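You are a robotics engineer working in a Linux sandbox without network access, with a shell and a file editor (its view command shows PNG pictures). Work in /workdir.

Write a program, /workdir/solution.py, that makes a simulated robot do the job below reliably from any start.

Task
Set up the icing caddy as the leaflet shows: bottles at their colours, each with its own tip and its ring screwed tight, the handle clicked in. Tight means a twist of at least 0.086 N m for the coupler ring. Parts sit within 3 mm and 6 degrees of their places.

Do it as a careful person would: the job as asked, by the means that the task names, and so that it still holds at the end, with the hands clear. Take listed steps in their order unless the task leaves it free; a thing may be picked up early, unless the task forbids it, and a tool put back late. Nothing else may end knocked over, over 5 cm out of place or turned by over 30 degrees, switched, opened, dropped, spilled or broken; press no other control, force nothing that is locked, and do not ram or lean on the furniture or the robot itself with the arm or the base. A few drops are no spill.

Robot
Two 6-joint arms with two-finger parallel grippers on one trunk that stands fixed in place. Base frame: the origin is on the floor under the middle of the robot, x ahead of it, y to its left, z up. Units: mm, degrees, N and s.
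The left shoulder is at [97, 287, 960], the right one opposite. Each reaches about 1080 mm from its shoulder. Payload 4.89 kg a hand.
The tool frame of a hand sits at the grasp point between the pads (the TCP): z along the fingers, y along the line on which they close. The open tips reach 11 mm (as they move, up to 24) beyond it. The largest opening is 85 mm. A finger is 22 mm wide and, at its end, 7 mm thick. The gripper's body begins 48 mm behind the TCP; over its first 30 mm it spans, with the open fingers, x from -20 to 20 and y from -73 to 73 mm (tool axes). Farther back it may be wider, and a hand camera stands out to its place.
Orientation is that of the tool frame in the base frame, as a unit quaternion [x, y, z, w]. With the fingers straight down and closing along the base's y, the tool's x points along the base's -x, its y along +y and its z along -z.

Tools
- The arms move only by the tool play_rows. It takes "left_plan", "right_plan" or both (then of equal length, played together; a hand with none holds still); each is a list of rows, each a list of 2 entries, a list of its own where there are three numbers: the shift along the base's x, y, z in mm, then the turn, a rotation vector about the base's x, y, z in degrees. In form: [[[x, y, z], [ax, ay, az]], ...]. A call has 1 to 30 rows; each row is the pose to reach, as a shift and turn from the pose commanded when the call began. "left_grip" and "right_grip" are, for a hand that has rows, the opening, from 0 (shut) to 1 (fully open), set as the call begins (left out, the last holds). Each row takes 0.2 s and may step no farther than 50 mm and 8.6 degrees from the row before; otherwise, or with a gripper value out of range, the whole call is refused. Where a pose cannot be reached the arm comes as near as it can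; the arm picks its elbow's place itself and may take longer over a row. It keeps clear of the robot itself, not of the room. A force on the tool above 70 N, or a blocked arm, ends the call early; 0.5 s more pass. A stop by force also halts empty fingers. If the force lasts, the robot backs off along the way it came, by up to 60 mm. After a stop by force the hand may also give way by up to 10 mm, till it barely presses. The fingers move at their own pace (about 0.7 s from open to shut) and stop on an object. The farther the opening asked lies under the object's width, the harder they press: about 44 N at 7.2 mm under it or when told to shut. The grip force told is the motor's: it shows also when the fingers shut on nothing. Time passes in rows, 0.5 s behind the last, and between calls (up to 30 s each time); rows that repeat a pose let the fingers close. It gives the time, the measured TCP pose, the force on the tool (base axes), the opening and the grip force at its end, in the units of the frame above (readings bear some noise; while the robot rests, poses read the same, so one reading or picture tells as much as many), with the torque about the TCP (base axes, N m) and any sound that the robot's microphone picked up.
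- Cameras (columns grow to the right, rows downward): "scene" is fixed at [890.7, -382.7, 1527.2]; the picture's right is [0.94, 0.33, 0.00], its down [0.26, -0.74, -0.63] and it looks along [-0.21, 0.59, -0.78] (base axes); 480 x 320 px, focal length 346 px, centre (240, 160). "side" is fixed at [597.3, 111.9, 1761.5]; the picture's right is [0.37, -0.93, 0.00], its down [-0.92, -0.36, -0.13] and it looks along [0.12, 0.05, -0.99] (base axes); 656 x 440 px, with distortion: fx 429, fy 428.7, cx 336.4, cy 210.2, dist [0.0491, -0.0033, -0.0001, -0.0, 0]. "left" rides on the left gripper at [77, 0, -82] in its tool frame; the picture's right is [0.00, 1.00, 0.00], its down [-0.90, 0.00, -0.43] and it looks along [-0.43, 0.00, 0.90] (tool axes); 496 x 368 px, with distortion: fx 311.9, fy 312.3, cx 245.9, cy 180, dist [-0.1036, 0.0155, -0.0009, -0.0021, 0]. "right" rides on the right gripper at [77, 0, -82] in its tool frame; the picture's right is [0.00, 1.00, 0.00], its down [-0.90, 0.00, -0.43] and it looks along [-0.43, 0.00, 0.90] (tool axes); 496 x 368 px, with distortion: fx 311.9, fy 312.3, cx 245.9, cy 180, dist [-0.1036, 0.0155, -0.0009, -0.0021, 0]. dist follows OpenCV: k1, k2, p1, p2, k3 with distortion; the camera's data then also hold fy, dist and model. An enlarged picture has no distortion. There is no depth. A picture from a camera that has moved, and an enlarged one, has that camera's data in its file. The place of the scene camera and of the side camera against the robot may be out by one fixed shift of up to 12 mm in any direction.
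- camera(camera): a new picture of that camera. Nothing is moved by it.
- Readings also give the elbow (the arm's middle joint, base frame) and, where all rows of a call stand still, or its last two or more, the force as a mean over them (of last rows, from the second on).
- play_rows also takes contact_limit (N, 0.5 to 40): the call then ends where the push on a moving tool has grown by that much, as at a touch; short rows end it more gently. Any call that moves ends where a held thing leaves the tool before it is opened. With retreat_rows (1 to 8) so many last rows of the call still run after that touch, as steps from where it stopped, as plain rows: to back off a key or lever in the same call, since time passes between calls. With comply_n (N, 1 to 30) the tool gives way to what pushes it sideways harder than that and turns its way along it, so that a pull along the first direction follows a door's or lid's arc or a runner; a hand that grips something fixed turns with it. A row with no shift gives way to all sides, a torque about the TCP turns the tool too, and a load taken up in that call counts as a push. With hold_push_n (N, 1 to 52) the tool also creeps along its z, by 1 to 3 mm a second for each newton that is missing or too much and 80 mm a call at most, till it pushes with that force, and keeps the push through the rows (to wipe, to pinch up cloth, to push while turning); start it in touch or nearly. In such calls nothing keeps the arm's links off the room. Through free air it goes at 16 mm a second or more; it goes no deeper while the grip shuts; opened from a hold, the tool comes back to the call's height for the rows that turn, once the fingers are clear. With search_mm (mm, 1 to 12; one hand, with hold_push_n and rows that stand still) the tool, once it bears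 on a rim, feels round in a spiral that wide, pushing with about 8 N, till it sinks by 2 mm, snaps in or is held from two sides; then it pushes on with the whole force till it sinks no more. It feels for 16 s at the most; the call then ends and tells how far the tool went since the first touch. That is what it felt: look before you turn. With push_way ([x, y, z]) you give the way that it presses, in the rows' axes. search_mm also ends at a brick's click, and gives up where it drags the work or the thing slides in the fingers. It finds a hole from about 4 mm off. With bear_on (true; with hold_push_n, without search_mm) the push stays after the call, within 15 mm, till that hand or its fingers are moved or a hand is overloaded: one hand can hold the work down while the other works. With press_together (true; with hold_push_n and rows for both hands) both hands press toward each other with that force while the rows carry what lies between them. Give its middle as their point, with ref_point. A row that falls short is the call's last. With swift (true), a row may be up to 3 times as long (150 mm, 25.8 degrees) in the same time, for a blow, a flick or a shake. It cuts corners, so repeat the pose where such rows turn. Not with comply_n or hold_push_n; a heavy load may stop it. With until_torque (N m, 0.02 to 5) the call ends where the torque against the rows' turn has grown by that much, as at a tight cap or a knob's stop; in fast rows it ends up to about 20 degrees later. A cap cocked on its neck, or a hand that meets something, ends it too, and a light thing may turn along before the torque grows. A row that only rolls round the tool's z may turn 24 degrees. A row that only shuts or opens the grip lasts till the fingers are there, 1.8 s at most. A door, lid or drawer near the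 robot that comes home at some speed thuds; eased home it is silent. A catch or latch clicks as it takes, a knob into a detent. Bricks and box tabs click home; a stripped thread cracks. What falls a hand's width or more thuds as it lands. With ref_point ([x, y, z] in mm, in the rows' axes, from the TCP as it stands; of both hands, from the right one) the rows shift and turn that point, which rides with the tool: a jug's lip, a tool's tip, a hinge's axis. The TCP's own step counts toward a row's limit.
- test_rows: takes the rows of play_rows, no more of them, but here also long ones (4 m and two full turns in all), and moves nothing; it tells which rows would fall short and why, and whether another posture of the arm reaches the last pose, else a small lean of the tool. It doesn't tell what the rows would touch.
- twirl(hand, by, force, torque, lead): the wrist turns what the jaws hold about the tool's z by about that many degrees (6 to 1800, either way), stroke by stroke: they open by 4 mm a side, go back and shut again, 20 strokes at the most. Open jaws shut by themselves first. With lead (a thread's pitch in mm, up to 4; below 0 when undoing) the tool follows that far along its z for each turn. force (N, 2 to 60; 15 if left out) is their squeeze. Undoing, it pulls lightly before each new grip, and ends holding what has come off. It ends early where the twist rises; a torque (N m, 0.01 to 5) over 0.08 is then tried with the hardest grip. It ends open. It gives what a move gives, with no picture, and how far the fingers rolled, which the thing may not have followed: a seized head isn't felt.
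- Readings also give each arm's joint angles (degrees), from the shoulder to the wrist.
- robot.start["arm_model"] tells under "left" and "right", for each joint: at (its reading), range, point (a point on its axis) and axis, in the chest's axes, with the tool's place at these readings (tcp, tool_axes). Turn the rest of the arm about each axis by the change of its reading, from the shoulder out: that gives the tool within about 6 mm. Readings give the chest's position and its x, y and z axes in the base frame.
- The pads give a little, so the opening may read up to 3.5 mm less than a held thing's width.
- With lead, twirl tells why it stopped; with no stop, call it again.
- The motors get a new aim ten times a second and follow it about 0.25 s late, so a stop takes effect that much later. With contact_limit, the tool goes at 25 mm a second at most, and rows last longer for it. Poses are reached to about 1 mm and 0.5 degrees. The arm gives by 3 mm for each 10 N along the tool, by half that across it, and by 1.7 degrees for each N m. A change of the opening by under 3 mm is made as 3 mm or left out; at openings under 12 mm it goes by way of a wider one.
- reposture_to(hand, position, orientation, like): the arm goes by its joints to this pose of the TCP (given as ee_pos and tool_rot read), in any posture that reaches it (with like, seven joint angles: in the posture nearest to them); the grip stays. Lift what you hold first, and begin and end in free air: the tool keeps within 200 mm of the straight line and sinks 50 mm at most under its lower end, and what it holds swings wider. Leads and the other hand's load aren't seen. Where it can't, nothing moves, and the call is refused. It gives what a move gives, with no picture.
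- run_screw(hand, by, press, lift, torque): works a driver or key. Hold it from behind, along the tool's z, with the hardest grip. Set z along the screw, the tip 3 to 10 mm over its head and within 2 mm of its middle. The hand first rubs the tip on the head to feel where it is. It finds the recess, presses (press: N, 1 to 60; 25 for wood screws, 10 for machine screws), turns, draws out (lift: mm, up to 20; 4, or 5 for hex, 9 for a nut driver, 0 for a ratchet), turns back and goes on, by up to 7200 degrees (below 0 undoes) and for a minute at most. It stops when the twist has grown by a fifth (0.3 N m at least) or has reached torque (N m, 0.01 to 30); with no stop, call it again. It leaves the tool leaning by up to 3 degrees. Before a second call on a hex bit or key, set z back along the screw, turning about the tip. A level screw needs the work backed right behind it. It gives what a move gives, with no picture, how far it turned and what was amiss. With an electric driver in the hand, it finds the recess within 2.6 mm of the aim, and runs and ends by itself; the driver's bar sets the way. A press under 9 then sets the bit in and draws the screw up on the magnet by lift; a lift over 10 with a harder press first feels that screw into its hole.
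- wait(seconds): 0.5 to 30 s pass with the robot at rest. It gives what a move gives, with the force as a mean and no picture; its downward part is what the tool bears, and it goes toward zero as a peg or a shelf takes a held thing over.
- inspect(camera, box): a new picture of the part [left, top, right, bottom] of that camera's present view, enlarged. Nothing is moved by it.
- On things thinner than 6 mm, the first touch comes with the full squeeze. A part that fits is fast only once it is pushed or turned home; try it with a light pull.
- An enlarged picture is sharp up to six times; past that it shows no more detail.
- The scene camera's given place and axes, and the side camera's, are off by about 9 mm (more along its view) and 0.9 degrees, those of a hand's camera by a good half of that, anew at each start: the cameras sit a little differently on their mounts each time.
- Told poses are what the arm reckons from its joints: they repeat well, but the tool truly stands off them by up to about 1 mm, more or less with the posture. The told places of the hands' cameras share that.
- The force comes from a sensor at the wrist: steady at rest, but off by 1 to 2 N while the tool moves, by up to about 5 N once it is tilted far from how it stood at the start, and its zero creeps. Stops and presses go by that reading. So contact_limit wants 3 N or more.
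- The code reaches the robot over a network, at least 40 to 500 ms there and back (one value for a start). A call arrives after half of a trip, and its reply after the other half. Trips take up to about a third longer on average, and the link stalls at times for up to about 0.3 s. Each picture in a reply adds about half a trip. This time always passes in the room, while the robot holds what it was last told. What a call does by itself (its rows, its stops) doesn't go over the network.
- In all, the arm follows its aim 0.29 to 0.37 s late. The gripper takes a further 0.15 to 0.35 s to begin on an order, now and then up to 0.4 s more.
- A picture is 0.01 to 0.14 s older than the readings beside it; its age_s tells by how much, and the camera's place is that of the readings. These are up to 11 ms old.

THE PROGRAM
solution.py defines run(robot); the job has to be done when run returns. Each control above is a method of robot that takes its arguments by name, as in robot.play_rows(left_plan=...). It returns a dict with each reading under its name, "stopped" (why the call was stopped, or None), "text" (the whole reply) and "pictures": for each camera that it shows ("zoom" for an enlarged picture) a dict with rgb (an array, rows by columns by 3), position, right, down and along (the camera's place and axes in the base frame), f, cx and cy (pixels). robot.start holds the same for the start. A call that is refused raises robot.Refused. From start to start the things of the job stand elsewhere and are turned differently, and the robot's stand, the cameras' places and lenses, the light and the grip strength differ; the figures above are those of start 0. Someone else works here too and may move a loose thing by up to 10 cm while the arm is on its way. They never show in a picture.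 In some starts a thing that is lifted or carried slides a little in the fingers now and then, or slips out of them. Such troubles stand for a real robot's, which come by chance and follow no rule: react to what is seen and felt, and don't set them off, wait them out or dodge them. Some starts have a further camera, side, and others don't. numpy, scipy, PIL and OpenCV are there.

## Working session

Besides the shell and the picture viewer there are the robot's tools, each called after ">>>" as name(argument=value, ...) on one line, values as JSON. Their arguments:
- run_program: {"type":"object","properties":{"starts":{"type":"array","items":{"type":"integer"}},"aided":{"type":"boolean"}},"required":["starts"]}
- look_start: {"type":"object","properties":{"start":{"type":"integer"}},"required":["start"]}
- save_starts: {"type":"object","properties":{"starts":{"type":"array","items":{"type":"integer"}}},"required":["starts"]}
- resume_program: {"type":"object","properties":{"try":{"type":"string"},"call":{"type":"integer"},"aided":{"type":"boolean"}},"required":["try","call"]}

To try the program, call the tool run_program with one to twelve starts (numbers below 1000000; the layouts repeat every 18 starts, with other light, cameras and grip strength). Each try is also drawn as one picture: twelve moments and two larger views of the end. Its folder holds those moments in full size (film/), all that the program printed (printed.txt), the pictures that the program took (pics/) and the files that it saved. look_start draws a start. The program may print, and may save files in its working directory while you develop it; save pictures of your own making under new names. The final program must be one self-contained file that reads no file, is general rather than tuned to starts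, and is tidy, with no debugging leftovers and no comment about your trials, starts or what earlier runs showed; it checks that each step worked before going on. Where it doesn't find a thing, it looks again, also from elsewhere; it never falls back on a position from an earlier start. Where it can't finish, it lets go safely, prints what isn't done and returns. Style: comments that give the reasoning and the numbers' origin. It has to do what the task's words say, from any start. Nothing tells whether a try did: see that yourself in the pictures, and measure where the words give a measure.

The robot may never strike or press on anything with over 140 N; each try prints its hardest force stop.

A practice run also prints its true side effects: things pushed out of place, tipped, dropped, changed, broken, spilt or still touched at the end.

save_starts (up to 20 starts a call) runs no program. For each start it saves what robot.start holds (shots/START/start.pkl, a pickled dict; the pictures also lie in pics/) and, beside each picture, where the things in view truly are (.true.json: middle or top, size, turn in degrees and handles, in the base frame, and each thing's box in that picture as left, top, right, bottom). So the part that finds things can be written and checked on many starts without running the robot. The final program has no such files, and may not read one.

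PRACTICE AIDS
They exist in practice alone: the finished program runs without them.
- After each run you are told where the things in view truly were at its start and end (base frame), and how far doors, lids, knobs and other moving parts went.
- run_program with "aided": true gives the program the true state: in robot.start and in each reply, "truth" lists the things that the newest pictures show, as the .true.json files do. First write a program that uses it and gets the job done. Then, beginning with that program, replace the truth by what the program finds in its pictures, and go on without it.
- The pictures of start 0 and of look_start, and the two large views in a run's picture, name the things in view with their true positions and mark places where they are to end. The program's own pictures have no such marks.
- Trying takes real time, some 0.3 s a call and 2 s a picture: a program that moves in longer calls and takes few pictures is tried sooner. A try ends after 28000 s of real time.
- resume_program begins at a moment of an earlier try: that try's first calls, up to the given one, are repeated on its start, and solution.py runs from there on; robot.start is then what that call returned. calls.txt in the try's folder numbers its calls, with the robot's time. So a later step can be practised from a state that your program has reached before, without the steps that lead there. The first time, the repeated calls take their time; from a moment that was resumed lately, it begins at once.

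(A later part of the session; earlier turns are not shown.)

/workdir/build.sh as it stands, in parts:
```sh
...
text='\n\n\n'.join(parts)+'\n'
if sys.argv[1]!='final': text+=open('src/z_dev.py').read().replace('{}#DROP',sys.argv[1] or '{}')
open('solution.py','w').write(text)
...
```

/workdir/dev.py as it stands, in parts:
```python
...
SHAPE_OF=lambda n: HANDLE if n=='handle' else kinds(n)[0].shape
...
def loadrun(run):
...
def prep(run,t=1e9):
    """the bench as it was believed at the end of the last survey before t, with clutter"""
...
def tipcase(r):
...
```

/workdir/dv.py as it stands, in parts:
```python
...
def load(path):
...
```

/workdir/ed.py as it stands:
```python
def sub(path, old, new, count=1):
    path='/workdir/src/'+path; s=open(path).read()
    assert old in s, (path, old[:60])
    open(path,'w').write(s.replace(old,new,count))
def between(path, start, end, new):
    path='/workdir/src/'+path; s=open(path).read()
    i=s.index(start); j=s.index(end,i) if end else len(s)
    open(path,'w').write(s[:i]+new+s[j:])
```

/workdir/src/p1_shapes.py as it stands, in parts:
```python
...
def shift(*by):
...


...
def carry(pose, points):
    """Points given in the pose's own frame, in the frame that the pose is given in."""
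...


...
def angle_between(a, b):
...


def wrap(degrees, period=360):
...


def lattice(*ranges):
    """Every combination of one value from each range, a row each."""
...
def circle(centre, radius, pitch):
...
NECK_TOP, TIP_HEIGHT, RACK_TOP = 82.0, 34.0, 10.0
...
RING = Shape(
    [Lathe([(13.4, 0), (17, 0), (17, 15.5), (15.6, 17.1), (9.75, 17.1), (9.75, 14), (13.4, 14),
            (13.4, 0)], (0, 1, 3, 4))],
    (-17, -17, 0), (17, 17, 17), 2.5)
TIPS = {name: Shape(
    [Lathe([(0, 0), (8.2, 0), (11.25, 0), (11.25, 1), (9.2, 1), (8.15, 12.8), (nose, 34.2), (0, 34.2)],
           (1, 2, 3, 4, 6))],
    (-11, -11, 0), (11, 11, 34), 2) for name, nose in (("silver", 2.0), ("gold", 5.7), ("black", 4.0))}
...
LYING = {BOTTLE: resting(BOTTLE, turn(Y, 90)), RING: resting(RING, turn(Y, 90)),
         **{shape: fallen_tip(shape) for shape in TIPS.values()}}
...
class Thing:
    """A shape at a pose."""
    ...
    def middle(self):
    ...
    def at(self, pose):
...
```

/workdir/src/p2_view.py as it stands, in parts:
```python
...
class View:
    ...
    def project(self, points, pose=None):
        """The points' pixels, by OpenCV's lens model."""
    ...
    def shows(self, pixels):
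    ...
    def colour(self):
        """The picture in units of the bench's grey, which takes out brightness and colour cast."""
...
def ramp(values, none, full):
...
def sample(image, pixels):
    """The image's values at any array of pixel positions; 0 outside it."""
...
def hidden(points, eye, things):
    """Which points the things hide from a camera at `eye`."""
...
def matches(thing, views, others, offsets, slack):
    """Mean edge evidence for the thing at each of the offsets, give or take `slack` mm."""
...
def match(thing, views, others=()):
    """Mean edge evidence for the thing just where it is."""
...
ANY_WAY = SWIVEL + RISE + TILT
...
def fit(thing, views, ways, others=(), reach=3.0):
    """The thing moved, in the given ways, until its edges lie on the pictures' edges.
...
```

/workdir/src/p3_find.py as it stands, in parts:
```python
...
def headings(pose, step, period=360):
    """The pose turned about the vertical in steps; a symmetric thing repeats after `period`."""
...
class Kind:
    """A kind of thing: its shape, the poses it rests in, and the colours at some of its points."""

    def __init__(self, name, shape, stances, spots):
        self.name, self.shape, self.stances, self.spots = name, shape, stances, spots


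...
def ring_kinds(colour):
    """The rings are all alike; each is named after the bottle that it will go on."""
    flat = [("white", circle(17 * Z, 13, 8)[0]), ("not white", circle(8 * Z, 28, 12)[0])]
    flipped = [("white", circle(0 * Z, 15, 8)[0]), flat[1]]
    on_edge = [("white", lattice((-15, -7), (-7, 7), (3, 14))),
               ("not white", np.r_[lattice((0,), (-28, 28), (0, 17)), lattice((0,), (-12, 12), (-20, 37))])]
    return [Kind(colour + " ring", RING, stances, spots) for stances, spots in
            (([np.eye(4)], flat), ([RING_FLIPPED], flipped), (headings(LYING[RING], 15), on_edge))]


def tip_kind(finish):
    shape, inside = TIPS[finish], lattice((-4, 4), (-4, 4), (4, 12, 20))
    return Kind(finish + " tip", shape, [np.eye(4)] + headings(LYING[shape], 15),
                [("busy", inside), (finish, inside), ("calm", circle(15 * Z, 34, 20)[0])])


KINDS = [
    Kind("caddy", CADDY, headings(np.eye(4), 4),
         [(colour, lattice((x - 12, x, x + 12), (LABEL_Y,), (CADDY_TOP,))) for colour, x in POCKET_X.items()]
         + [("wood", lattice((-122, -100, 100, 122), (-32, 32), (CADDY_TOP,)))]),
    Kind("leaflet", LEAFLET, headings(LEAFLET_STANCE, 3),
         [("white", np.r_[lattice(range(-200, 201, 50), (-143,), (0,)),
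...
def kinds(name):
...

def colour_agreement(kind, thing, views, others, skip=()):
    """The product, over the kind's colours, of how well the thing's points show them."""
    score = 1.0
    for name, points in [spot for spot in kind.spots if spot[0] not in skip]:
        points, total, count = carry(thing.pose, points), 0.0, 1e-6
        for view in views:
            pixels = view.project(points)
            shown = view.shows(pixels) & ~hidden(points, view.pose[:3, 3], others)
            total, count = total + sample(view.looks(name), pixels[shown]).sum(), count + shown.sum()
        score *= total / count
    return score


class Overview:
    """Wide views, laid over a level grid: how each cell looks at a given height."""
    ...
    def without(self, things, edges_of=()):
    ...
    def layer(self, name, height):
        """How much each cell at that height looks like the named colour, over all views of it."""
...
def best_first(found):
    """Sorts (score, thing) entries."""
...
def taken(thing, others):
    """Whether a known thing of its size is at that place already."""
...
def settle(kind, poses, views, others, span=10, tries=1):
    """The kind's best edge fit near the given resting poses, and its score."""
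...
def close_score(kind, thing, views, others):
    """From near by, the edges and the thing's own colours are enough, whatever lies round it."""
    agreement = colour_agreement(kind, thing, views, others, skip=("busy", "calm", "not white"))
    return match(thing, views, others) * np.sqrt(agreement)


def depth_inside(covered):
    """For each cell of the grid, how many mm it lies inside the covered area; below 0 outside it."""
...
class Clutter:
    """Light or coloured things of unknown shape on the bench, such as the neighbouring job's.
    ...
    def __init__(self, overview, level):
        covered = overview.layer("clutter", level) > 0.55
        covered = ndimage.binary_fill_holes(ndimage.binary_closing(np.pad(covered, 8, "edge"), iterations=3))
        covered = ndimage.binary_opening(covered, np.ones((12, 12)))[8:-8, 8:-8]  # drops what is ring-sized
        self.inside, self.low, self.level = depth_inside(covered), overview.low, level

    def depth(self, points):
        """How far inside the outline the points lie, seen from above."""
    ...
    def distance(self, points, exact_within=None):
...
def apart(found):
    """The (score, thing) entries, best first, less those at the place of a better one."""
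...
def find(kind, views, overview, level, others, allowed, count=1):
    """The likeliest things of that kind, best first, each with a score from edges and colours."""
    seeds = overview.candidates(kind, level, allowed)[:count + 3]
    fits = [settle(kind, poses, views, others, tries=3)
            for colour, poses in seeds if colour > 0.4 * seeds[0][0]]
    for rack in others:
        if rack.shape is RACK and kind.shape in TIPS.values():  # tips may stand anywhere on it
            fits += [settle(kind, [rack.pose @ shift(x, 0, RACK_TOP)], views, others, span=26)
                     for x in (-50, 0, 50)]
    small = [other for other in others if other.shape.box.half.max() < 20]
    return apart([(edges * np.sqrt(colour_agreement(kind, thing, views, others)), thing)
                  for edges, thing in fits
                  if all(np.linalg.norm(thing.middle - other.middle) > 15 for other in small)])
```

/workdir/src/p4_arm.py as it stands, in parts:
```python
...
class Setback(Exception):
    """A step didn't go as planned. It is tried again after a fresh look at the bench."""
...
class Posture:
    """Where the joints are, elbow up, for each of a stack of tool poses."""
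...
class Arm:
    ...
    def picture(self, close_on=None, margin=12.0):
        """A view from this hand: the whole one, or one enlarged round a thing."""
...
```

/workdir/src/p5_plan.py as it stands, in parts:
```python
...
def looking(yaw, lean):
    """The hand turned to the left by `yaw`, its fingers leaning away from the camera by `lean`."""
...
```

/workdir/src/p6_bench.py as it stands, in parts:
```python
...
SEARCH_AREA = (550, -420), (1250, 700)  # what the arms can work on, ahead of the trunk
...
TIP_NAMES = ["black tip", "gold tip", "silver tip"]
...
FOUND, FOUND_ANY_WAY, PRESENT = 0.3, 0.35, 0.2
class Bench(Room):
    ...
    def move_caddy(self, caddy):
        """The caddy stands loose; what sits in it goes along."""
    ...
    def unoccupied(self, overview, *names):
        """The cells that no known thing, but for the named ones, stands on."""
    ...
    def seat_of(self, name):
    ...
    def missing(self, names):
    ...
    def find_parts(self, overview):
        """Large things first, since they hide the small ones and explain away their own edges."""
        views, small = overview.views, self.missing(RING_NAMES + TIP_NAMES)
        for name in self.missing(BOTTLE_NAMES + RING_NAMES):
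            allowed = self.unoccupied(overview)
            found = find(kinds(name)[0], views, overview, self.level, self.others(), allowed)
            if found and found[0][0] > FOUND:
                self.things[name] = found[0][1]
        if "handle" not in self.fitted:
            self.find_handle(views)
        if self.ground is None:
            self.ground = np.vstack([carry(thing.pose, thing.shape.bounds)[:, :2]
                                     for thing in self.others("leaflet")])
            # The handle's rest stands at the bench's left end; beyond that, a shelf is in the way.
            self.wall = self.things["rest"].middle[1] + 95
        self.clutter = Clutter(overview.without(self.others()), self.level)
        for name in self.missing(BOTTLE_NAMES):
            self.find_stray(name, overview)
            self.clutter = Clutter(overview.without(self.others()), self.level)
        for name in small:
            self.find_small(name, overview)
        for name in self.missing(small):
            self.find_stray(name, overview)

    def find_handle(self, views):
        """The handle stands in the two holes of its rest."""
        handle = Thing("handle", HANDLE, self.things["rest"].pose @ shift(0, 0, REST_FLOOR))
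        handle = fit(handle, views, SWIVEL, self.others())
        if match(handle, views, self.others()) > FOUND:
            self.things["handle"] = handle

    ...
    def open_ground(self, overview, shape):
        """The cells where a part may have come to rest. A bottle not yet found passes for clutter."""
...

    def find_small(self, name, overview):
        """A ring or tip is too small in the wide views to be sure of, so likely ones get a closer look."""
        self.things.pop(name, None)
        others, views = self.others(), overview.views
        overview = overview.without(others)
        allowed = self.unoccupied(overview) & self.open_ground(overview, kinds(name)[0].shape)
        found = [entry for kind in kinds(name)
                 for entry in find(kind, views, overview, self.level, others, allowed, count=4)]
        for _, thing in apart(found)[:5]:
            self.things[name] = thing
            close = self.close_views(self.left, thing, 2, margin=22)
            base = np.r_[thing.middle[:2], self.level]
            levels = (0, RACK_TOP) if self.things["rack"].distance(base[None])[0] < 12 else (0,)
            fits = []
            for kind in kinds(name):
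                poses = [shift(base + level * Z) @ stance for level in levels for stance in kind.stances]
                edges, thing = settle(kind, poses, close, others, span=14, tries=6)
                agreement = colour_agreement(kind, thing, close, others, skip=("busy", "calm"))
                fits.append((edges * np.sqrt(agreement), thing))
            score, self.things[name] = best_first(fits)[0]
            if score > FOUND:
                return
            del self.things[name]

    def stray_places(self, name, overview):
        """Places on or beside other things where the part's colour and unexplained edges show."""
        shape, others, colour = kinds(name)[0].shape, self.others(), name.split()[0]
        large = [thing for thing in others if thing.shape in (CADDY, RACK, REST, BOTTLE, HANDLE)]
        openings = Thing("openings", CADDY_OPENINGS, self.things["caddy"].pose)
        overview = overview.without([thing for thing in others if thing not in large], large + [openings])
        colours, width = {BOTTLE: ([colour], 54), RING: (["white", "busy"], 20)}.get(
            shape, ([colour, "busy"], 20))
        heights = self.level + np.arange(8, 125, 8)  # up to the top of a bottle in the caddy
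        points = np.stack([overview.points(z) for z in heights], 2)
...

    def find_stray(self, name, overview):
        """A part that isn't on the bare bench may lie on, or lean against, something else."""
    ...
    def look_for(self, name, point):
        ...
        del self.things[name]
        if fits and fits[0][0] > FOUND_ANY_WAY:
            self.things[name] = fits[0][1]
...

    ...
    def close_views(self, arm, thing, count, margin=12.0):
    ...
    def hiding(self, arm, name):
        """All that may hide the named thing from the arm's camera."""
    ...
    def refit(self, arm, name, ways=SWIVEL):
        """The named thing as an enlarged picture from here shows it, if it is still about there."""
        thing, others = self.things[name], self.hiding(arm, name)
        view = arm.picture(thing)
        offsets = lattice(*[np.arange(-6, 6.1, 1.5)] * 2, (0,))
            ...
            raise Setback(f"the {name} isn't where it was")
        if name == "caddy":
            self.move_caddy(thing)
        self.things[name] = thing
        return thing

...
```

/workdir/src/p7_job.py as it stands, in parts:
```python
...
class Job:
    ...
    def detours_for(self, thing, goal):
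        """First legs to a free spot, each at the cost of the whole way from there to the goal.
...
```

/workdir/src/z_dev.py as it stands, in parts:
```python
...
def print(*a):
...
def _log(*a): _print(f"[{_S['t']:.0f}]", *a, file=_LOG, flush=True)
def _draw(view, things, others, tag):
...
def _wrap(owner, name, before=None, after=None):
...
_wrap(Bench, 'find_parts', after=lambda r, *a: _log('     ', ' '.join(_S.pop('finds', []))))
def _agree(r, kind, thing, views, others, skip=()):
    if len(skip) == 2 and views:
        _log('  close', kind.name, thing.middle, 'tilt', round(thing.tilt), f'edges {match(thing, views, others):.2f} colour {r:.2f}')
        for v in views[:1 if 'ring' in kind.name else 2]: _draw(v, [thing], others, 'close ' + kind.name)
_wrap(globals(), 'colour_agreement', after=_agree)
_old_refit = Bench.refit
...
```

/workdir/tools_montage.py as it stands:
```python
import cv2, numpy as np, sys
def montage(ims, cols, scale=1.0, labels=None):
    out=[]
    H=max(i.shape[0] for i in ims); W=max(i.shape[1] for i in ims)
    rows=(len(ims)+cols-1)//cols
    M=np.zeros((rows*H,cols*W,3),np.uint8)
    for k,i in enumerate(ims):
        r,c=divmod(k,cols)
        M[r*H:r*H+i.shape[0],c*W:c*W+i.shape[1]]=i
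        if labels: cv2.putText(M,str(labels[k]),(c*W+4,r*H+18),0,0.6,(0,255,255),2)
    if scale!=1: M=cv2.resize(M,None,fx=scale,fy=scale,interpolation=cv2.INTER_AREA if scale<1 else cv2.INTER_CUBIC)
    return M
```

```bash
cd /workdir; cat > t_ident7.py <<'EOF'
from dev import *
import collections
R=pickle.load(open('data/tipcases.pkl','rb')); I={**pickle.load(open('data/ident0.pkl','rb')),**pickle.load(open('data/ident1.pkl','rb'))}
G=collections.defaultdict(list)
P=np.vstack([circle(z*Z,r,1.5)[0] for z in range(4,28,3) for r in [np.interp(z,(1,12.8,34),(9.2,8.15,2))*0.8]])
out={}
for k,res in sorted(I.items()):
    r=R[k]; tr=r['truth']
    if not tr: continue
    n=tr['name'].split()[0]+' tip'
    if n[0]=='g' or res[n][0]<0.28: continue
    V,things=tipcase(r); pts=carry(res[n][2],P)
    c=np.vstack([sample(v.colour(),v.project(pts))[v.shows(v.project(pts))] for v in V]); b=c.max(1); sat=np.ptp(np.log(c+0.01),axis=1)
    G[n,tr['tilt']>45].append(np.r_[np.percentile(b,(10,25,50,75,90)),b.mean(),np.median(sat)]); out[k]=(n,b,sat)
    if k in (292,305,307,157,251,313): print(k,n,G[n,tr['tilt']>45][-1])
for key,a in G.items():
    print(key,len(a)); print(np.percentile(a,(0,10,50,90,100),axis=0))
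pickle.dump(out,open('data/tipbright.pkl','wb'))
EOF
python t_ident7.py
```

```text
157 silver tip [0.64 0.68 0.85 1.08 2.01 1.04 0.12]
251 black tip [0.24 0.28 0.39 0.66 0.91 0.49 0.07]
292 silver tip [0.74 0.79 1.06 1.56 3.14 1.39 0.16]
305 silver tip [0.05 0.19 0.71 0.79 0.89 0.55 0.06]
307 silver tip [0.04 0.14 0.61 0.69 0.76 0.47 0.07]
313 black tip [0.26 0.31 0.36 0.59 0.83 0.46 0.08]
('black tip', True) 31
[[0.03 0.13 0.27 0.33 0.36 0.25 0.04]
 [0.03 0.16 0.29 0.37 0.39 0.28 0.05]
 [0.1  0.21 0.34 0.43 0.56 0.33 0.07]
 [0.26 0.31 0.39 0.59 0.86 0.49 0.1 ]
 [0.32 0.36 0.42 0.86 0.93 0.53 0.61]]
('silver tip', False) 47
[[0.31 0.4  0.53 0.75 0.94 0.61 0.03]
 [0.34 0.45 0.6  0.8  1.01 0.65 0.04]
 [0.42 0.51 0.71 0.98 1.23 0.76 0.1 ]
 [0.85 0.95 1.14 1.36 1.52 1.16 0.12]
 [0.92 1.   1.25 1.46 1.64 1.24 0.14]]
('black tip', False) 42
[[0.09 0.11 0.13 0.17 0.23 0.15 0.05]
 [0.14 0.15 0.18 0.22 0.27 0.19 0.05]
 [0.19 0.22 0.26 0.33 0.37 0.27 0.07]
 [0.26 0.29 0.38 0.44 0.53 0.36 0.11]
 [0.36 0.4  0.44 0.51 0.56 0.44 0.11]]
('silver tip', True) 30
[[0.04 0.14 0.61 0.69 0.76 0.47 0.03]
 [0.29 0.56 0.76 0.92 1.01 0.74 0.07]
 [0.6  0.72 0.98 1.34 2.04 1.2  0.1 ]
 [0.73 0.92 1.08 2.15 3.11 1.44 0.16]
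 [0.75 0.99 1.14 2.37 3.19 1.5  0.17]]
```

```bash
cd /workdir; cat > t_ident5.py <<'EOF'
from dev import *
R=pickle.load(open('data/tipcases.pkl','rb')); I={**pickle.load(open('data/ident0.pkl','rb')),**pickle.load(open('data/ident1.pkl','rb'))}
part=int(sys.argv[1]); out={}
P=np.vstack([circle(z*Z,r,3)[0] for z,r in ((4,7),(10,6.5),(16,6),(22,4.3))])
def cols(th,V,others):
    pts=carry(th.pose,P); o=[]
    for v in V:
        px=v.project(pts); sh=v.shows(px)&~hidden(pts,v.pose[:3,3],others); o.append(sample(v.colour(),px[sh]))
    return np.vstack(o)
for k,res in sorted(I.items())[part::2]:
    r=R[k]; V,things=tipcase(r); others=list(things.values())
    for sought,(e,c,pose) in res.items():
        row={}
        for n in TIP_NAMES:
            kind=kinds(n)[0]; th=fit(Thing(n,kind.shape,pose),V,ANY_WAY,others,reach=2)
            row[n]=(match(th,V,others),cols(th,V,others))
        out[k,sought]=(e,cols(Thing(sought,SHAPE_OF(sought),pose),V,others),row)
pickle.dump(out,open(f'data/rival{part}.pkl','wb')); print('done')
EOF
export OMP_NUM_THREADS=1 OPENBLAS_NUM_THREADS=1; (python t_ident5.py 0 > /tmp/i0.txt 2>&1 &); timeout 570 python t_ident5.py 1 > /tmp/i1.txt 2>&1; sleep 15; cat /tmp/i0.txt /tmp/i1.txt
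cat > t_ident6.py <<'EOF'
from dev import *
R=pickle.load(open('data/tipcases.pkl','rb')); O={**pickle.load(open('data/rival0.pkl','rb')),**pickle.load(open('data/rival1.pkl','rb'))}
def share(c,n,mode):
    if not len(c): return 0
    red,green,blue=np.log(c+0.01).T; bright=c.max(1); sat=np.ptp([red,green,blue],axis=0); coloured=ramp(sat,.16,.32)
    if n[0]=='g':
        hue = np.degrees(np.arctan2((green - blue) * 0.866, red - (green + blue) / 2))
        return (coloured * ramp(abs(wrap(hue - 48)), 32, 18) * ramp(bright, 0.3, 0.5)).mean()
    if mode==0: return (ramp(bright,.65,.45) if n[0]=='b' else (1-coloured)*ramp(bright,.3,.5)*ramp(bright,2.1,1.5)).mean()
    if mode==1: return (ramp(bright,.6,.4) if n[0]=='b' else ramp(sat,.45,.25)*ramp(bright,.4,.6)*ramp(bright,2.1,1.5)).mean()
    if mode==2: return (ramp(bright,.6,.4) if n[0]=='b' else ramp(sat,.45,.25)*ramp(bright,.4,.6)).mean()
for mode in (0,1,2):
  for p in (0.5,):
    T,W,F=[],[],[]
    for (k,sought),(e,c,row) in O.items():
        if k in (202,219,264,267,276,133): continue
        tr=R[k]['truth']; s={n:a*share(b,n,mode)**p for n,(a,b) in row.items()}; m=s[sought]-max(v for n,v in s.items() if n!=sought)
        (F if not tr else T if tr['name'].split()[0] in sought else W).append((round(float(e*share(c,sought,mode)**p),2),round(float(m),2),k,sought[0]))
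    print('mode',mode,'p',p,'\n true lowest',sorted(T)[:9]); print(' true margins',sorted(T,key=lambda x:x[1])[:6])
    print(' wrong',sorted([w for w in W if w[0]>0.2],key=lambda x:-x[1])[:5],'top',sorted(W)[-3:]); print(' false',sorted(F)[-5:])
EOF
python t_ident6.py
```

```text
done
done
mode 0 p 0.5 
 true lowest [(0.23, 0.1, 142, 's'), (0.24, 0.2, 157, 's'), (0.25, 0.18, 159, 's'), (0.28, 0.13, 281, 's'), (0.3, 0.2, 296, 's'), (0.3, 0.21, 292, 's'), (0.34, 0.22, 149, 's'), (0.35, 0.11, 152, 's'), (0.36, 0.14, 112, 's')]
 true margins [(0.41, 0.07, 307, 's'), (0.45, 0.09, 305, 's'), (0.23, 0.1, 142, 's'), (0.35, 0.11, 152, 's'), (0.28, 0.13, 281, 's'), (0.36, 0.14, 112, 's')]
 wrong [(0.32, -0.07, 307, 'b'), (0.31, -0.09, 305, 'b'), (0.36, -0.14, 178, 's'), (0.21, -0.15, 165, 'b'), (0.24, -0.15, 185, 'b')] top [(0.36, -0.14, 178, 's'), (0.4, -0.24, 59, 's'), (0.44, -0.2, 182, 's')]
 false [(0.16, 0.18, 32, 's'), (0.19, 0.19, 217, 's'), (0.2, 0.19, 194, 'g'), (0.22, 0.21, 193, 'g'), (0.25, 0.15, 34, 's')]
mode 1 p 0.5 
 true lowest [(0.23, 0.12, 142, 's'), (0.26, 0.24, 157, 's'), (0.27, 0.22, 159, 's'), (0.29, 0.15, 281, 's'), (0.33, 0.14, 165, 's'), (0.33, 0.24, 292, 's'), (0.33, 0.24, 296, 's'), (0.36, 0.21, 100, 's'), (0.36, 0.23, 149, 's')]
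 true margins [(0.39, 0.07, 307, 's'), (0.44, 0.09, 305, 's'), (0.23, 0.12, 142, 's'), (0.37, 0.14, 152, 's'), (0.33, 0.14, 165, 's'), (0.4, 0.14, 185, 's')]
 wrong [(0.31, -0.07, 307, 'b'), (0.3, -0.09, 305, 'b'), (0.22, -0.14, 185, 'b'), (0.31, -0.17, 251, 's'), (0.22, -0.18, 130, 'b')] top [(0.3, -0.09, 305, 'b'), (0.31, -0.17, 251, 's'), (0.31, -0.07, 307, 'b')]
 false [(0.16, 0.19, 32, 's'), (0.19, 0.19, 217, 's'), (0.2, 0.1, 194, 'g'), (0.22, 0.15, 193, 'g'), (0.27, 0.21, 34, 's')]
mode 2 p 0.5 
 true lowest [(0.23, 0.12, 142, 's'), (0.28, 0.26, 157, 's'), (0.29, 0.24, 159, 's'), (0.33, 0.14, 165, 's'), (0.36, 0.21, 100, 's'), (0.37, 0.14, 152, 's'), (0.37, 0.19, 287, 's'), (0.37, 0.23, 281, 's'), (0.37, 0.27, 9, 's')]
 true margins [(0.39, 0.07, 307, 's'), (0.44, 0.09, 305, 's'), (0.23, 0.12, 142, 's'), (0.37, 0.14, 152, 's'), (0.33, 0.14, 165, 's'), (0.4, 0.14, 185, 's')]
 wrong [(0.31, -0.07, 307, 'b'), (0.3, -0.09, 305, 'b'), (0.22, -0.14, 185, 'b'), (0.31, -0.17, 251, 's'), (0.22, -0.18, 130, 'b')] top [(0.3, -0.09, 305, 'b'), (0.31, -0.17, 251, 's'), (0.31, -0.07, 307, 'b')]
 false [(0.22, 0.14, 193, 'g'), (0.22, 0.23, 217, 's'), (0.26, 0.26, 29, 's'), (0.26, 0.27, 33, 's'), (0.27, 0.21, 34, 's')]
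```

```bash
cd /workdir; cp -r src src_ctx7; python - <<'EOF'
from ed import *
sub('p3_find.py','''    """A kind of thing: its shape, the poses it rests in, and the colours at some of its points."""

    def __init__(self, name, shape, stances, spots):
        self.name, self.shape, self.stances, self.spots = name, shape, stances, spots
''','''    """A kind of thing: its shape, the poses it rests in, and colours at points on and round it.

    `spots` serve in wide views; `skin` holds the thing's own colours alone, for close ones.
    """

    def __init__(self, name, shape, stances, spots, skin=None):
        self.name, self.shape, self.stances = name, shape, stances
        self.spots, self.skin = spots, skin or spots
''')
sub('p3_find.py','''    return [Kind(colour + " ring", RING, stances, spots) for stances, spots in''','''    return [Kind(colour + " ring", RING, stances, spots, spots[:1]) for stances, spots in''')
sub('p3_find.py','''    shape, inside = TIPS[finish], lattice((-4, 4), (-4, 4), (4, 12, 20))
    return Kind(finish + " tip", shape, [np.eye(4)] + headings(LYING[shape], 15),
                [("busy", inside), (finish, inside), ("calm", circle(15 * Z, 34, 20)[0])])
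''','''    """Its skin is sampled all over, so that a highlight along it doesn't decide its colour."""
    shape, inside = TIPS[finish], lattice((-4, 4), (-4, 4), (4, 12, 20))
    skin = np.vstack([circle(z * Z, radius, 3)[0] for z, radius in ((4, 7), (10, 6.5), (16, 6), (22, 4.3))])
    return Kind(finish + " tip", shape, [np.eye(4)] + headings(LYING[shape], 15),
                [("busy", inside), (finish, inside), ("calm", circle(15 * Z, 34, 20)[0])], [(finish, skin)])
''')
sub('p3_find.py','''def colour_agreement(kind, thing, views, others, skip=()):
    """The product, over the kind's colours, of how well the thing's points show them."""
    score = 1.0
    for name, points in [spot for spot in kind.spots if spot[0] not in skip]:
''','''def colour_agreement(spots, thing, views, others):
    """The product, over the spots' colours, of how well the thing's points show them."""
    score = 1.0
    for name, points in spots:
''')
sub('p3_find.py','''    agreement = colour_agreement(kind, thing, views, others, skip=("busy", "calm", "not white"))
    return match(thing, views, others) * np.sqrt(agreement)
''','''    return match(thing, views, others) * np.sqrt(colour_agreement(kind.skin, thing, views, others))


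def mistaken(thing, views, others):
    """Whether a tip of another kind fits there better; in some light, black and silver look alike."""
    def score(kind):
        rival = fit(Thing(kind.name, kind.shape, thing.pose), views, ANY_WAY, others, reach=2)
        return close_score(kind, rival, views, others)
    tips = [kind for kind in KINDS if kind.shape in TIPS.values()]
    return thing.shape in TIPS.values() and max(tips, key=score).name != thing.name
''')
sub('p3_find.py','colour_agreement(kind, thing, views, others)), thing)','colour_agreement(kind.spots, thing, views, others)), thing)')
between('p6_bench.py','        for name in small:\n            self.find_small','    def find_handle','''        doubtful = {name: self.find_small(name, overview) for name in small}
        for name in self.missing(small):
            self.find_stray(name, overview)
        for name in self.missing(small):  # a tip that mirrors the bench shows only part of its outline
            self.things.update({name: thing for score, thing in doubtful[name][:1]
                                if score > PRESENT and not taken(thing, self.others())})

''')
between('p6_bench.py','    def find_small','    def stray_places','''    def find_small(self, name, overview):
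        """A ring or tip is too small in the wide views to be sure of, so likely ones get a closer look.

        Returns the fits that weren't good enough to go by, best first.
        """
        self.things.pop(name, None)
        others, views, doubtful = self.others(), overview.views, []
        overview = overview.without(others)
        allowed = self.unoccupied(overview) & self.open_ground(overview, kinds(name)[0].shape)
        found = [entry for kind in kinds(name)
                 for entry in find(kind, views, overview, self.level, others, allowed, count=4)]
        for _, thing in apart(found)[:5]:
            self.things[name] = thing
            close = self.close_views(self.left, thing, 2, margin=22)
            del self.things[name]
            base = np.r_[thing.middle[:2], self.level]
            levels = (0, RACK_TOP) if self.things["rack"].distance(base[None])[0] < 12 else (0,)
            fits = []
            for kind in kinds(name):
                poses = [shift(base + level * Z) @ stance for level in levels for stance in kind.stances]
                edges, thing = settle(kind, poses, close, others, span=14, tries=6)
                fits.append((edges * np.sqrt(colour_agreement(kind.skin, thing, close, others)), thing))
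            score, thing = best_first(fits)[0]
            if not mistaken(thing, close, others):
                if score > FOUND:
                    self.things[name] = thing
                    break
                doubtful.append((score, thing))
        return best_first(doubtful)

''')
sub('p6_bench.py','''        if fits and fits[0][0] > FOUND_ANY_WAY:''','''        if fits and fits[0][0] > FOUND_ANY_WAY and not mistaken(fits[0][1], views, others):''')
between('p6_bench.py','''        thing, others = self.things[name], self.hiding(arm, name)
        view = arm.picture(thing)''','''        if name == "caddy":
            self.move_caddy(thing)''','''        known, others = self.things[name], self.hiding(arm, name)
        views, offsets = [arm.picture(known)], lattice(*[np.arange(-6, 6.1, 1.5)] * 2, (0,))
        # Highlights and shadows make edges too, so each mm from the known place counts against a fit.
        scores = matches(known, views, others, offsets, slack=0.9) - 0.004 * np.linalg.norm(offsets, axis=1)
        fits = [fit(known.at(shift(offset) @ known.pose), views, ways, others,
                    reach=2 + 0.02 * known.shape.box.half.max()) for offset in (0 * X, offsets[scores.argmax()])]
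        thing = max(fits, key=lambda thing: match(thing, views, others)
                    - 0.01 * np.linalg.norm(thing.middle - known.middle))
        if match(thing, views, others) < PRESENT:
            raise Setback(f"the {name} isn't where it was")
''')
sub('z_dev.py','''def _agree(r, kind, thing, views, others, skip=()):
    if len(skip) == 2 and views:
        _log('  close', kind.name, thing.middle, 'tilt', round(thing.tilt), f'edges {match(thing, views, others):.2f} colour {r:.2f}')
        for v in views[:1 if 'ring' in kind.name else 2]: _draw(v, [thing], others, 'close ' + kind.name)
_wrap(globals(), 'colour_agreement', after=_agree)''','''def _agree(r, thing, views, others):
    if len(views) == 2:
        c = max(colour_agreement(k.skin, thing, views, others) for k in kinds(thing.name))
        _log('  close', thing.name, thing.middle, 'tilt', round(thing.tilt), f'edges {match(thing, views, others):.2f} colour {c:.2f}', 'MISTAKEN' if r else '')
        for v in views[:1 if 'ring' in thing.name else 2]: _draw(v, [thing], others, 'close ' + thing.name)
    elif r: _log('  MISTAKEN', thing.name)
_wrap(globals(), 'mistaken', after=_agree)''')
EOF
# false ring looks in all logs: edges of the best stance in looks that were not accepted
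python - <<'EOF'
import glob,re,collections
B=[]
for f in glob.glob('/workdir/runs/0[12]*/log.txt'):
    G=collections.defaultdict(list)
    for l in open(f):
        m=re.match(r'\[(\d+)\]\s+close (\w+ ring) (\[.*?\]) tilt (\d+) edges ([-\d.]+) colour ([\d.]+)',l)
        if m: G[m[1],m[2]].append((float(m[5]),float(m[6]),int(m[4]),m[3]))
    for k,v in G.items():
        e=max(v); B.append((e[0],e[1],e[2],e[3],f[14:26],k[0],sorted(x[0] for x in v)[-2:][0]))
print(len(B)); print([b for b in sorted(B) if 0.2<b[0]<0.45]); print('min gap to 2nd stance',sorted((round(b[0]-b[-1],2),b[2]) for b in B if b[0]>0.3)[:8])
EOF
```

```text
831
[(0.23, 0.63, 90, '[1038.4 -207.1  756.5]', '029_start328', '2663', 0.1), (0.23, 0.63, 90, '[1038.5 -207.5  756.5]', '029_start328', '3480', 0.09), (0.35, 0.31, 0, '[718.  -67.7 748.1]', '029_start209', '1002', 0.24), (0.36, 0.38, 0, '[718.3 -67.7 748.1]', '029_start209', '1613', 0.24), (0.38, 0.34, 0, '[718.1 -67.7 748.1]', '029_start209', '2226', 0.25), (0.41, 0.58, 0, '[779.9 -81.1 746.9]', '023_start75/', '95', 0.27), (0.43, 0.55, 90, '[712.8 -38.8 756.5]', '029_start328', '2931', 0.12), (0.43, 0.61, 0, '[881.5 -21.  747.6]', '019_start3/l', '96', 0.29), (0.43, 0.64, 90, '[661.5 -75.2 757.2]', '023_start85/', '2182', 0.12)]
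min gap to 2nd stance [(0.11, 0), (0.12, 0), (0.13, 0), (0.14, 0), (0.14, 0), (0.17, 0), (0.18, 180), (0.19, 0)]
```

```bash
cd /workdir; grep -E "TAKE|leant|>>>" runs/029_start307/log.txt | cut -c1-260; grep -E "TAKE gold" runs/025_start199/log.txt; cat t_clut.py | head -30; ls runs/029_start307 | grep -v "^d[0-9]"
```

```text
[134] TAKE blue bottle left cost 1.4 open 60 lean 6 yaw -10 -> lean 6 yaw 0 [836.2 134.2 751.4]
[172] TAKE pink bottle left cost 2.7 open 60 lean 12 yaw 104 -> lean 12 yaw 0 [836.3 266.7 751.8]
[213] TAKE green bottle left cost 2.5 open 60 lean 12 yaw -41 -> lean 12 yaw -90 [836.3 200.4 751.8]
[251] TAKE black tip left cost 8.0 open 32 lean 0 yaw -150 -> lean 0 yaw -15 [836.8 134.1 833.5]
[277] >>> Setback: forced drop.
[417] TAKE silver tip left cost 6.4 open 32 lean 20 yaw 15 -> lean 20 yaw -14 [836.  266.3 833.3]
[443] >>> Setback: forced drop.
[586] TAKE gold tip right cost 31.6 open 32 lean 40 yaw 60 -> lean 40 yaw 15 [758.  -84.  739.4]
[599]     r [1010.5  -54.4  769.6] F [-3.5 -3.2  0.9] Tz -0.14 w 32.3 g 0.0 |  ['the right forearm leant on something, up to 6 N']
[600]     r [1010.4  -54.   768.8] F [-4.  -3.4  0.8] Tz -0.17 w 32.3 g 0.1 |  ['the right forearm leant on something, up to 12 N']
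[602]     r [1010.1  -53.9  768.5] F [-3.6 -3.   1.1] Tz -0.18 w 32.3 g 0.1 |  ['the right forearm leant on something, up to 12 N']
[603]     r [1009.2  -54.2  768.1] F [-3.6 -3.5  0.8] Tz -0.14 w 32.3 g 0.1 |  ['the right forearm leant on something, up to 14 N']
[604]     r [1009.8  -54.3  766.9] F [-3.7 -3.3  0.8] Tz -0.18 w 16.3 g 18.4 |  ['the right forearm leant on something, up to 14 N']
[607]     r [1008.7  -54.1  829.6] F [-3.7 -2.9  0.5] Tz -0.22 w 16.3 g 19.1 |  ['the right forearm leant on something, up to 12 N']
[613] >>> Setback: forced drop.
[735] TAKE silver tip left cost 228.1 open 42 lean 12 yaw -6 -> lean 12 yaw -15 [690.4 208.  750.5]
[1125] >>> Setback: no hand can get at the gold tip.
[1450] >>> Setback: no hand can get at the gold tip.
[374] TAKE gold tip right cost 34.1 open 32 lean 40 yaw 165 -> lean 40 yaw 90 [758.  -84.  739.6]
[526] TAKE gold tip left cost 5.5 open 32 lean 6 yaw -30 -> lean 6 yaw -44 [836.2 200.6 833.6]
from dev import *
ims=[]
for run in sys.argv[1:]:
    V,job=loadrun(run); b=job.bench; W=V[:9]
    b.things=dict(next(v for v in V[9:] if 'handle' in v.things).things)
    ov=Overview(W,(500,-620),(1300,700)); o=ov.without(b.others())
    lay=o.layer('clutter',b.level)
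    pts=ov.points(b.level); cnt=sum(v.shows(v.project(pts)).astype(float) for v in W)
    rgb=sum(sample(v.colour(),v.project(pts))*v.shows(v.project(pts))[...,None] for v in W)/np.maximum(cnt,1)[...,None]
    c=Clutter(Overview(W,*SEARCH_AREA).without(b.others()),b.level); dep=c.depth(pts)
    im=np.clip(rgb*95,0,255).astype(np.uint8)[...,::-1].copy()
    cv2.drawContours(im,cv2.findContours((dep>0).astype(np.uint8),cv2.RETR_LIST,cv2.CHAIN_APPROX_NONE)[0],-1,(0,0,255),1)
    ims.append(cv2.resize(im[::-1,::-1],None,fx=2.2,fy=2.2))
cv2.imwrite('v/a.png',montage(ims,2))
calls.txt
dev.pkl
film
film.png
log.txt
pics
printed.txt
solution.py
```

```bash
cd /workdir; cat > t_lean.py <<'EOF'
from dev import *
V,job,b,W,ov=prep('029_start307',586)
th=b.things['gold tip']; arm=job.right
print(th.middle)
pts=Overview([], (500,-620),(1300,700)).points(b.level)
cnt=sum(v.shows(v.project(pts)).astype(float) for v in W)
rgb=sum(sample(v.colour(),v.project(pts))*v.shows(v.project(pts))[...,None] for v in W)/np.maximum(cnt,1)[...,None]
im=np.clip(rgb*95,0,255).astype(np.uint8)[...,::-1].copy()
cv2.drawContours(im,cv2.findContours((b.clutter.depth(pts)>0).astype(np.uint8),cv2.RETR_LIST,cv2.CHAIN_APPROX_NONE)[0],-1,(0,0,255),1)
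for yaw,lean,col in ((60,40,(0,255,255)),(165,40,(0,255,0))):
    for sgn in (1,-1):
        tool=shift(th.middle[0],th.middle[1],b.level+10)@looking(yaw,sgn*lean)@shift(0,0,-24)
        P=Posture(arm,tool[None]); 
        if P.span[0]>815: continue
        print(yaw,sgn,tool[:3,3],P.span); print(np.c_[P.balls[0],b.clutter.distance(P.balls[0])-55,b.clutter.depth(P.balls[0])].round())
        for p in P.balls[0]: cv2.circle(im,(int((p[1]+620)/4),int((p[0]-500)/4)),14,col,1)
a=cv2.resize(im[::-1,::-1],None,fx=2.4,fy=2.4)
s=cv2.imread(sorted(glob.glob('shots/1/pics/*scene*.png')+glob.glob('shots/19/pics/*scene*.png'))[0])
cv2.imwrite('v/a.png',np.hstack([a,cv2.resize(s,(720,480))]))
EOF
python t_lean.py
```

```text
[1017.3   -39.66  756.37]
60 1 [1009.58  -53.02  767.76] [804.36]
[[ 932. -188.  953.   45.  -39.]
 [ 954. -185.  964.   69.  -61.]
 [ 843. -198.  909.    4.  -10.]
 [ 841. -183.  909.   18.  -25.]
 [ 859. -343.  909.    6.  -13.]
 [ 782. -339.  928.   16.  -17.]
 [ 707. -348.  947.    4.    2.]
 [ 593. -360.  976.   31.  -17.]
 [ 480. -373. 1005.   81.  -60.]]
165 -1 [1002.39  -35.67  767.76] [808.92]
[[ 852.    5.  953.  210. -213.]
 [ 872.   11.  967.  221. -219.]
 [ 775.  -23.  896.  167. -187.]
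 [ 770.   -9.  896.  180. -201.]
 [ 824. -161.  896.   35.  -48.]
 [ 748. -175.  914.   27.  -33.]
 [ 676. -201.  932.    8.   -7.]
 [ 568. -239.  958.   60.  -54.]
 [ 460. -277.  985.   75.  -60.]]
```

View /workdir/v/a.png

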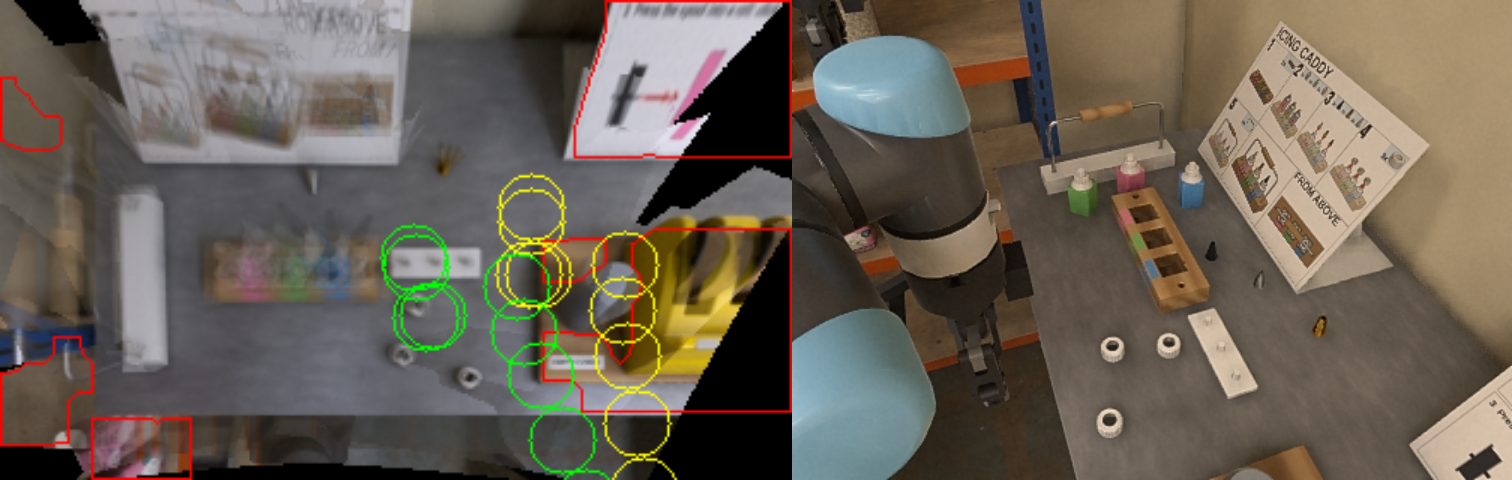

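```bash
cd /workdir; python - <<'EOF'
from ed import *
sub('p3_find.py','''        self.inside, self.low, self.level = depth_inside(covered), overview.low, level
''','''        # Grey pieces of them pass for bench, so bays in the outline count too, up to 140 mm wide.
        self.inside = depth_inside(depth_inside(covered) > -70) - 70
        self.low, self.level = overview.low, level
''')
EOF
cat > t_clut.py <<'EOF'
from dev import *
ims=[]
for run in sys.argv[1:]:
    V,job=loadrun(run.split('/')[1]); b=job.bench; W=V[:9]
    b.things=dict(next(v for v in V[9:] if 'handle' in v.things).things)
    later=next(v for v in V if v.load).things
    ov=Overview(W,(520,-460),(1260,700))
    pts=ov.points(b.level); cnt=sum(v.shows(v.project(pts)).astype(float) for v in W)
    rgb=sum(sample(v.colour(),v.project(pts))*v.shows(v.project(pts))[...,None] for v in W)/np.maximum(cnt,1)[...,None]
    c=Clutter(Overview(W,*SEARCH_AREA).without([t for t in b.others() if 'tip' not in t.name]),b.level); dep=c.depth(pts)
    print(run[5:],int(run.split('start')[1])%18,sorted((int(c.depth(t.middle[None])[0]),n) for n,t in later.items() if n!='leaflet')[-2:])
    im=np.clip(rgb*95,0,255).astype(np.uint8)[...,::-1].copy()
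    cv2.drawContours(im,cv2.findContours((dep>0).astype(np.uint8),cv2.RETR_LIST,cv2.CHAIN_APPROX_NONE)[0],-1,(0,0,255),1)
    im=cv2.resize(im[::-1,::-1],None,fx=1.25,fy=1.25); cv2.putText(im,str(int(run.split('start')[1])%18),(3,18),0,.6,(0,255,255),2); ims.append(im)
cv2.imwrite('v/a.png',montage(ims,4))
EOF
python t_clut.py runs/023_* runs/025_* runs/026_* runs/029_start307 runs/029_start319; python t_lean.py >/dev/null 2>&1; python t_clut.py runs/023_* runs/025_* runs/026_* runs/029_start307 runs/029_start319 >/dev/null
```

```text
023_start72 0 [(-104, 'blue ring'), (-92, 'gold tip')]
023_start74 2 [(-108, 'pink ring'), (-84, 'gold tip')]
023_start75 3 [(-128, 'green ring'), (-77, 'gold tip')]
023_start76 4 [(-120, 'handle'), (-120, 'rest')]
023_start85 13 [(-137, 'handle'), (-137, 'rest')]
023_start89 17 [(-106, 'pink bottle'), (-59, 'gold tip')]
025_start199 1 [(-145, 'rest'), (-125, 'blue ring')]
025_start203 5 [(-92, 'green ring'), (-58, 'gold tip')]
025_start204 6 [(-101, 'green ring'), (-98, 'gold tip')]
025_start205 7 [(-116, 'green bottle'), (-97, 'gold tip')]
025_start206 8 [(-97, 'green ring'), (-75, 'gold tip')]
025_start207 9 [(-114, 'blue ring'), (-110, 'gold tip')]
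026_start208 10 [(-128, 'rest'), (-43, 'gold tip')]
026_start209 11 [(-141, 'green ring'), (-78, 'blue ring')]
026_start210 12 [(-106, 'blue ring'), (-67, 'gold tip')]
026_start212 14 [(-119, 'green bottle'), (-43, 'gold tip')]
026_start213 15 [(-144, 'green ring'), (-41, 'gold tip')]
026_start214 16 [(-145, 'green ring'), (-115, 'gold tip')]
029_start307 1 [(-146, 'rest'), (-125, 'blue ring')]
029_start319 13 [(-139, 'rest'), (-134, 'gold tip')]
```

View /workdir/v/a.png

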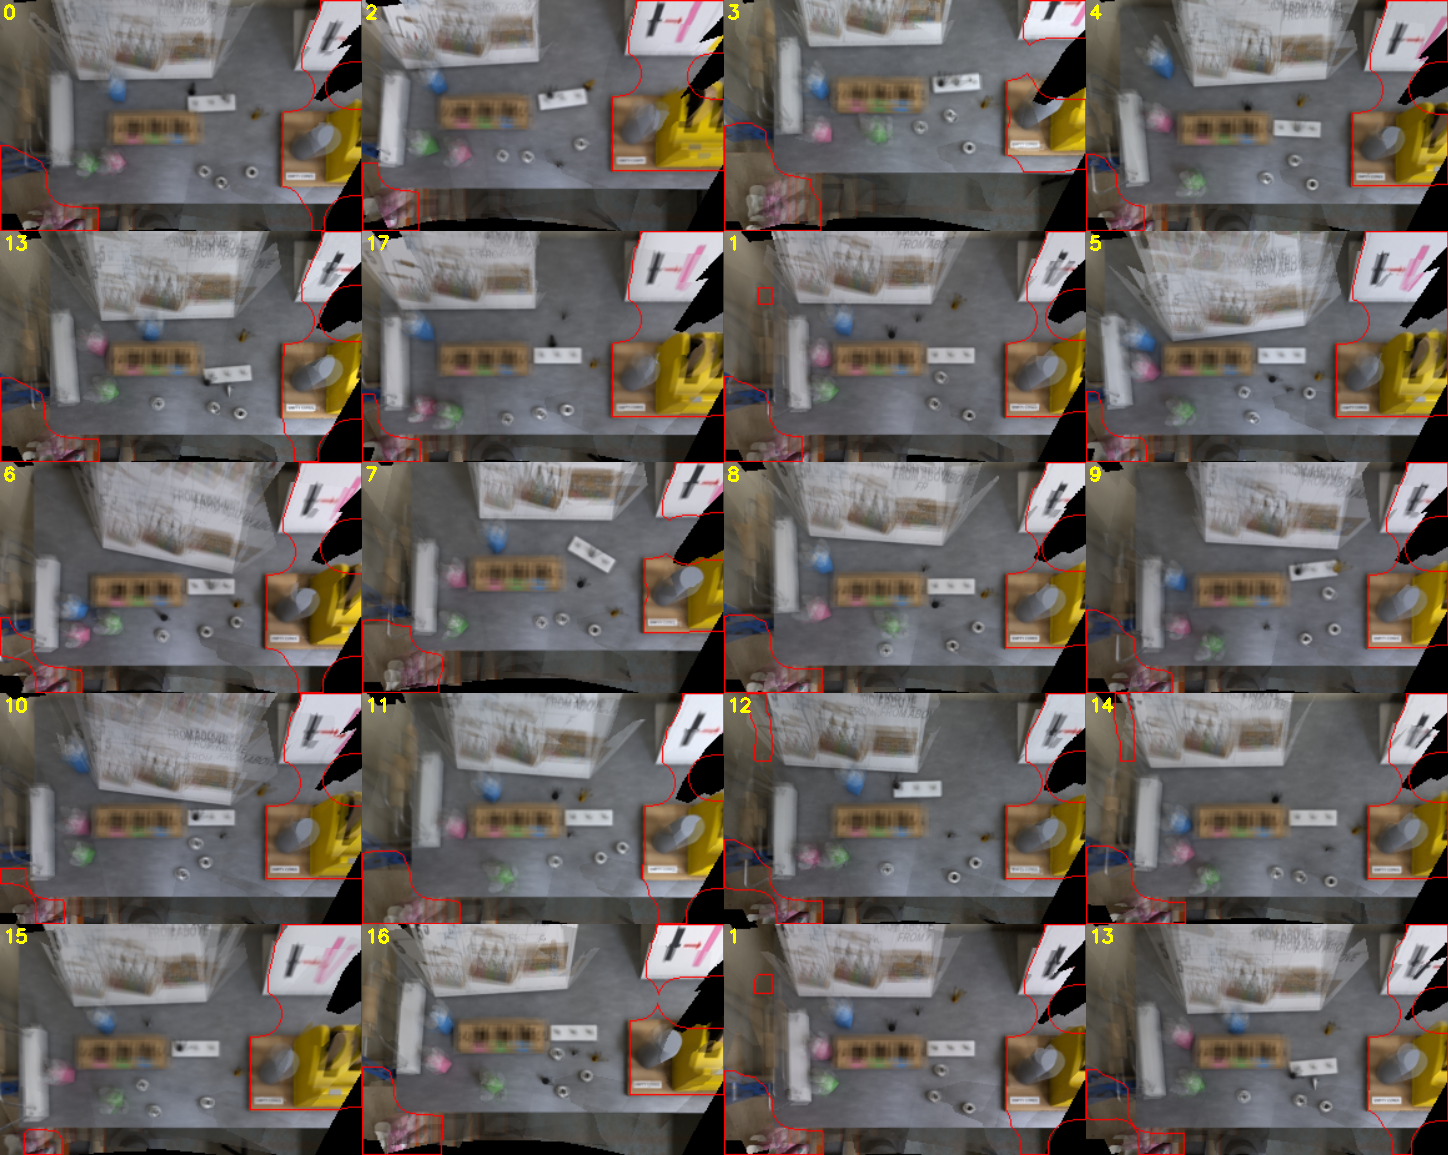

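```bash
cd /workdir; python - <<'EOF'
from ed import *
between('p3_find.py','''        covered = overview.layer("clutter", level) > 0.55''','''    def depth(self, points):''','''        covered = np.pad(overview.layer("clutter", level) > 0.55, 20, "edge")
        covered = ndimage.binary_fill_holes(ndimage.binary_closing(covered, iterations=3))
        covered = ndimage.binary_opening(covered, np.ones((12, 12)))  # drops what is ring-sized
        # Grey pieces of them pass for bench, so bays in the outline count too, up to 140 mm wide.
        self.inside = depth_inside(depth_inside(covered) > -70)[20:-20, 20:-20] - 70
        self.low, self.level = overview.low, level

''')
EOF
cat > t_lean2.py <<'EOF'
from dev import *
def heading(v): return np.degrees(np.arctan2(v[1], v[0]))
for run,t in (('029_start307',586),('025_start199',374)):
    V,job,b,W,ov=prep(run,t)
    if run[2]=='5':
        W=V[:9]; ov=Overview(W,*SEARCH_AREA); b.clutter=Clutter(ov.without([x for x in b.others() if 'tip' not in x.name]),b.level)
    th=b.things['gold tip']; goal=b.seat_of('gold tip')
    T=sorted(job.detours_for(th,goal),key=lambda t:t.cost)
    for t in T[:1]+T[10:11]:
        P=Posture(t.arm,t.tool[None])
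        print(run,th.middle,t.arm.side,f'cost {t.cost:.1f} lean {angle_between(t.tool[:3,2],-Z):.0f} yaw {wrap(heading(t.tool[:3,0])-180):.0f}',t.goal[:3,3],(b.clutter.distance(P.balls[0])-55).round())
EOF
python t_lean2.py
```

```text
029_start307 [1017.3   -39.66  756.37] right cost 32.5 lean 40 yaw 165 [758.   -84.   739.37] [211. 222. 168. 181.  33.  25.   6.  59.  73.]
025_start199 [1016.86  -39.9   756.55] right cost 35.0 lean 50 yaw 165 [758.   -84.   739.55] [207. 221. 159. 173.  30.  20.   4. 105. 127.]
```

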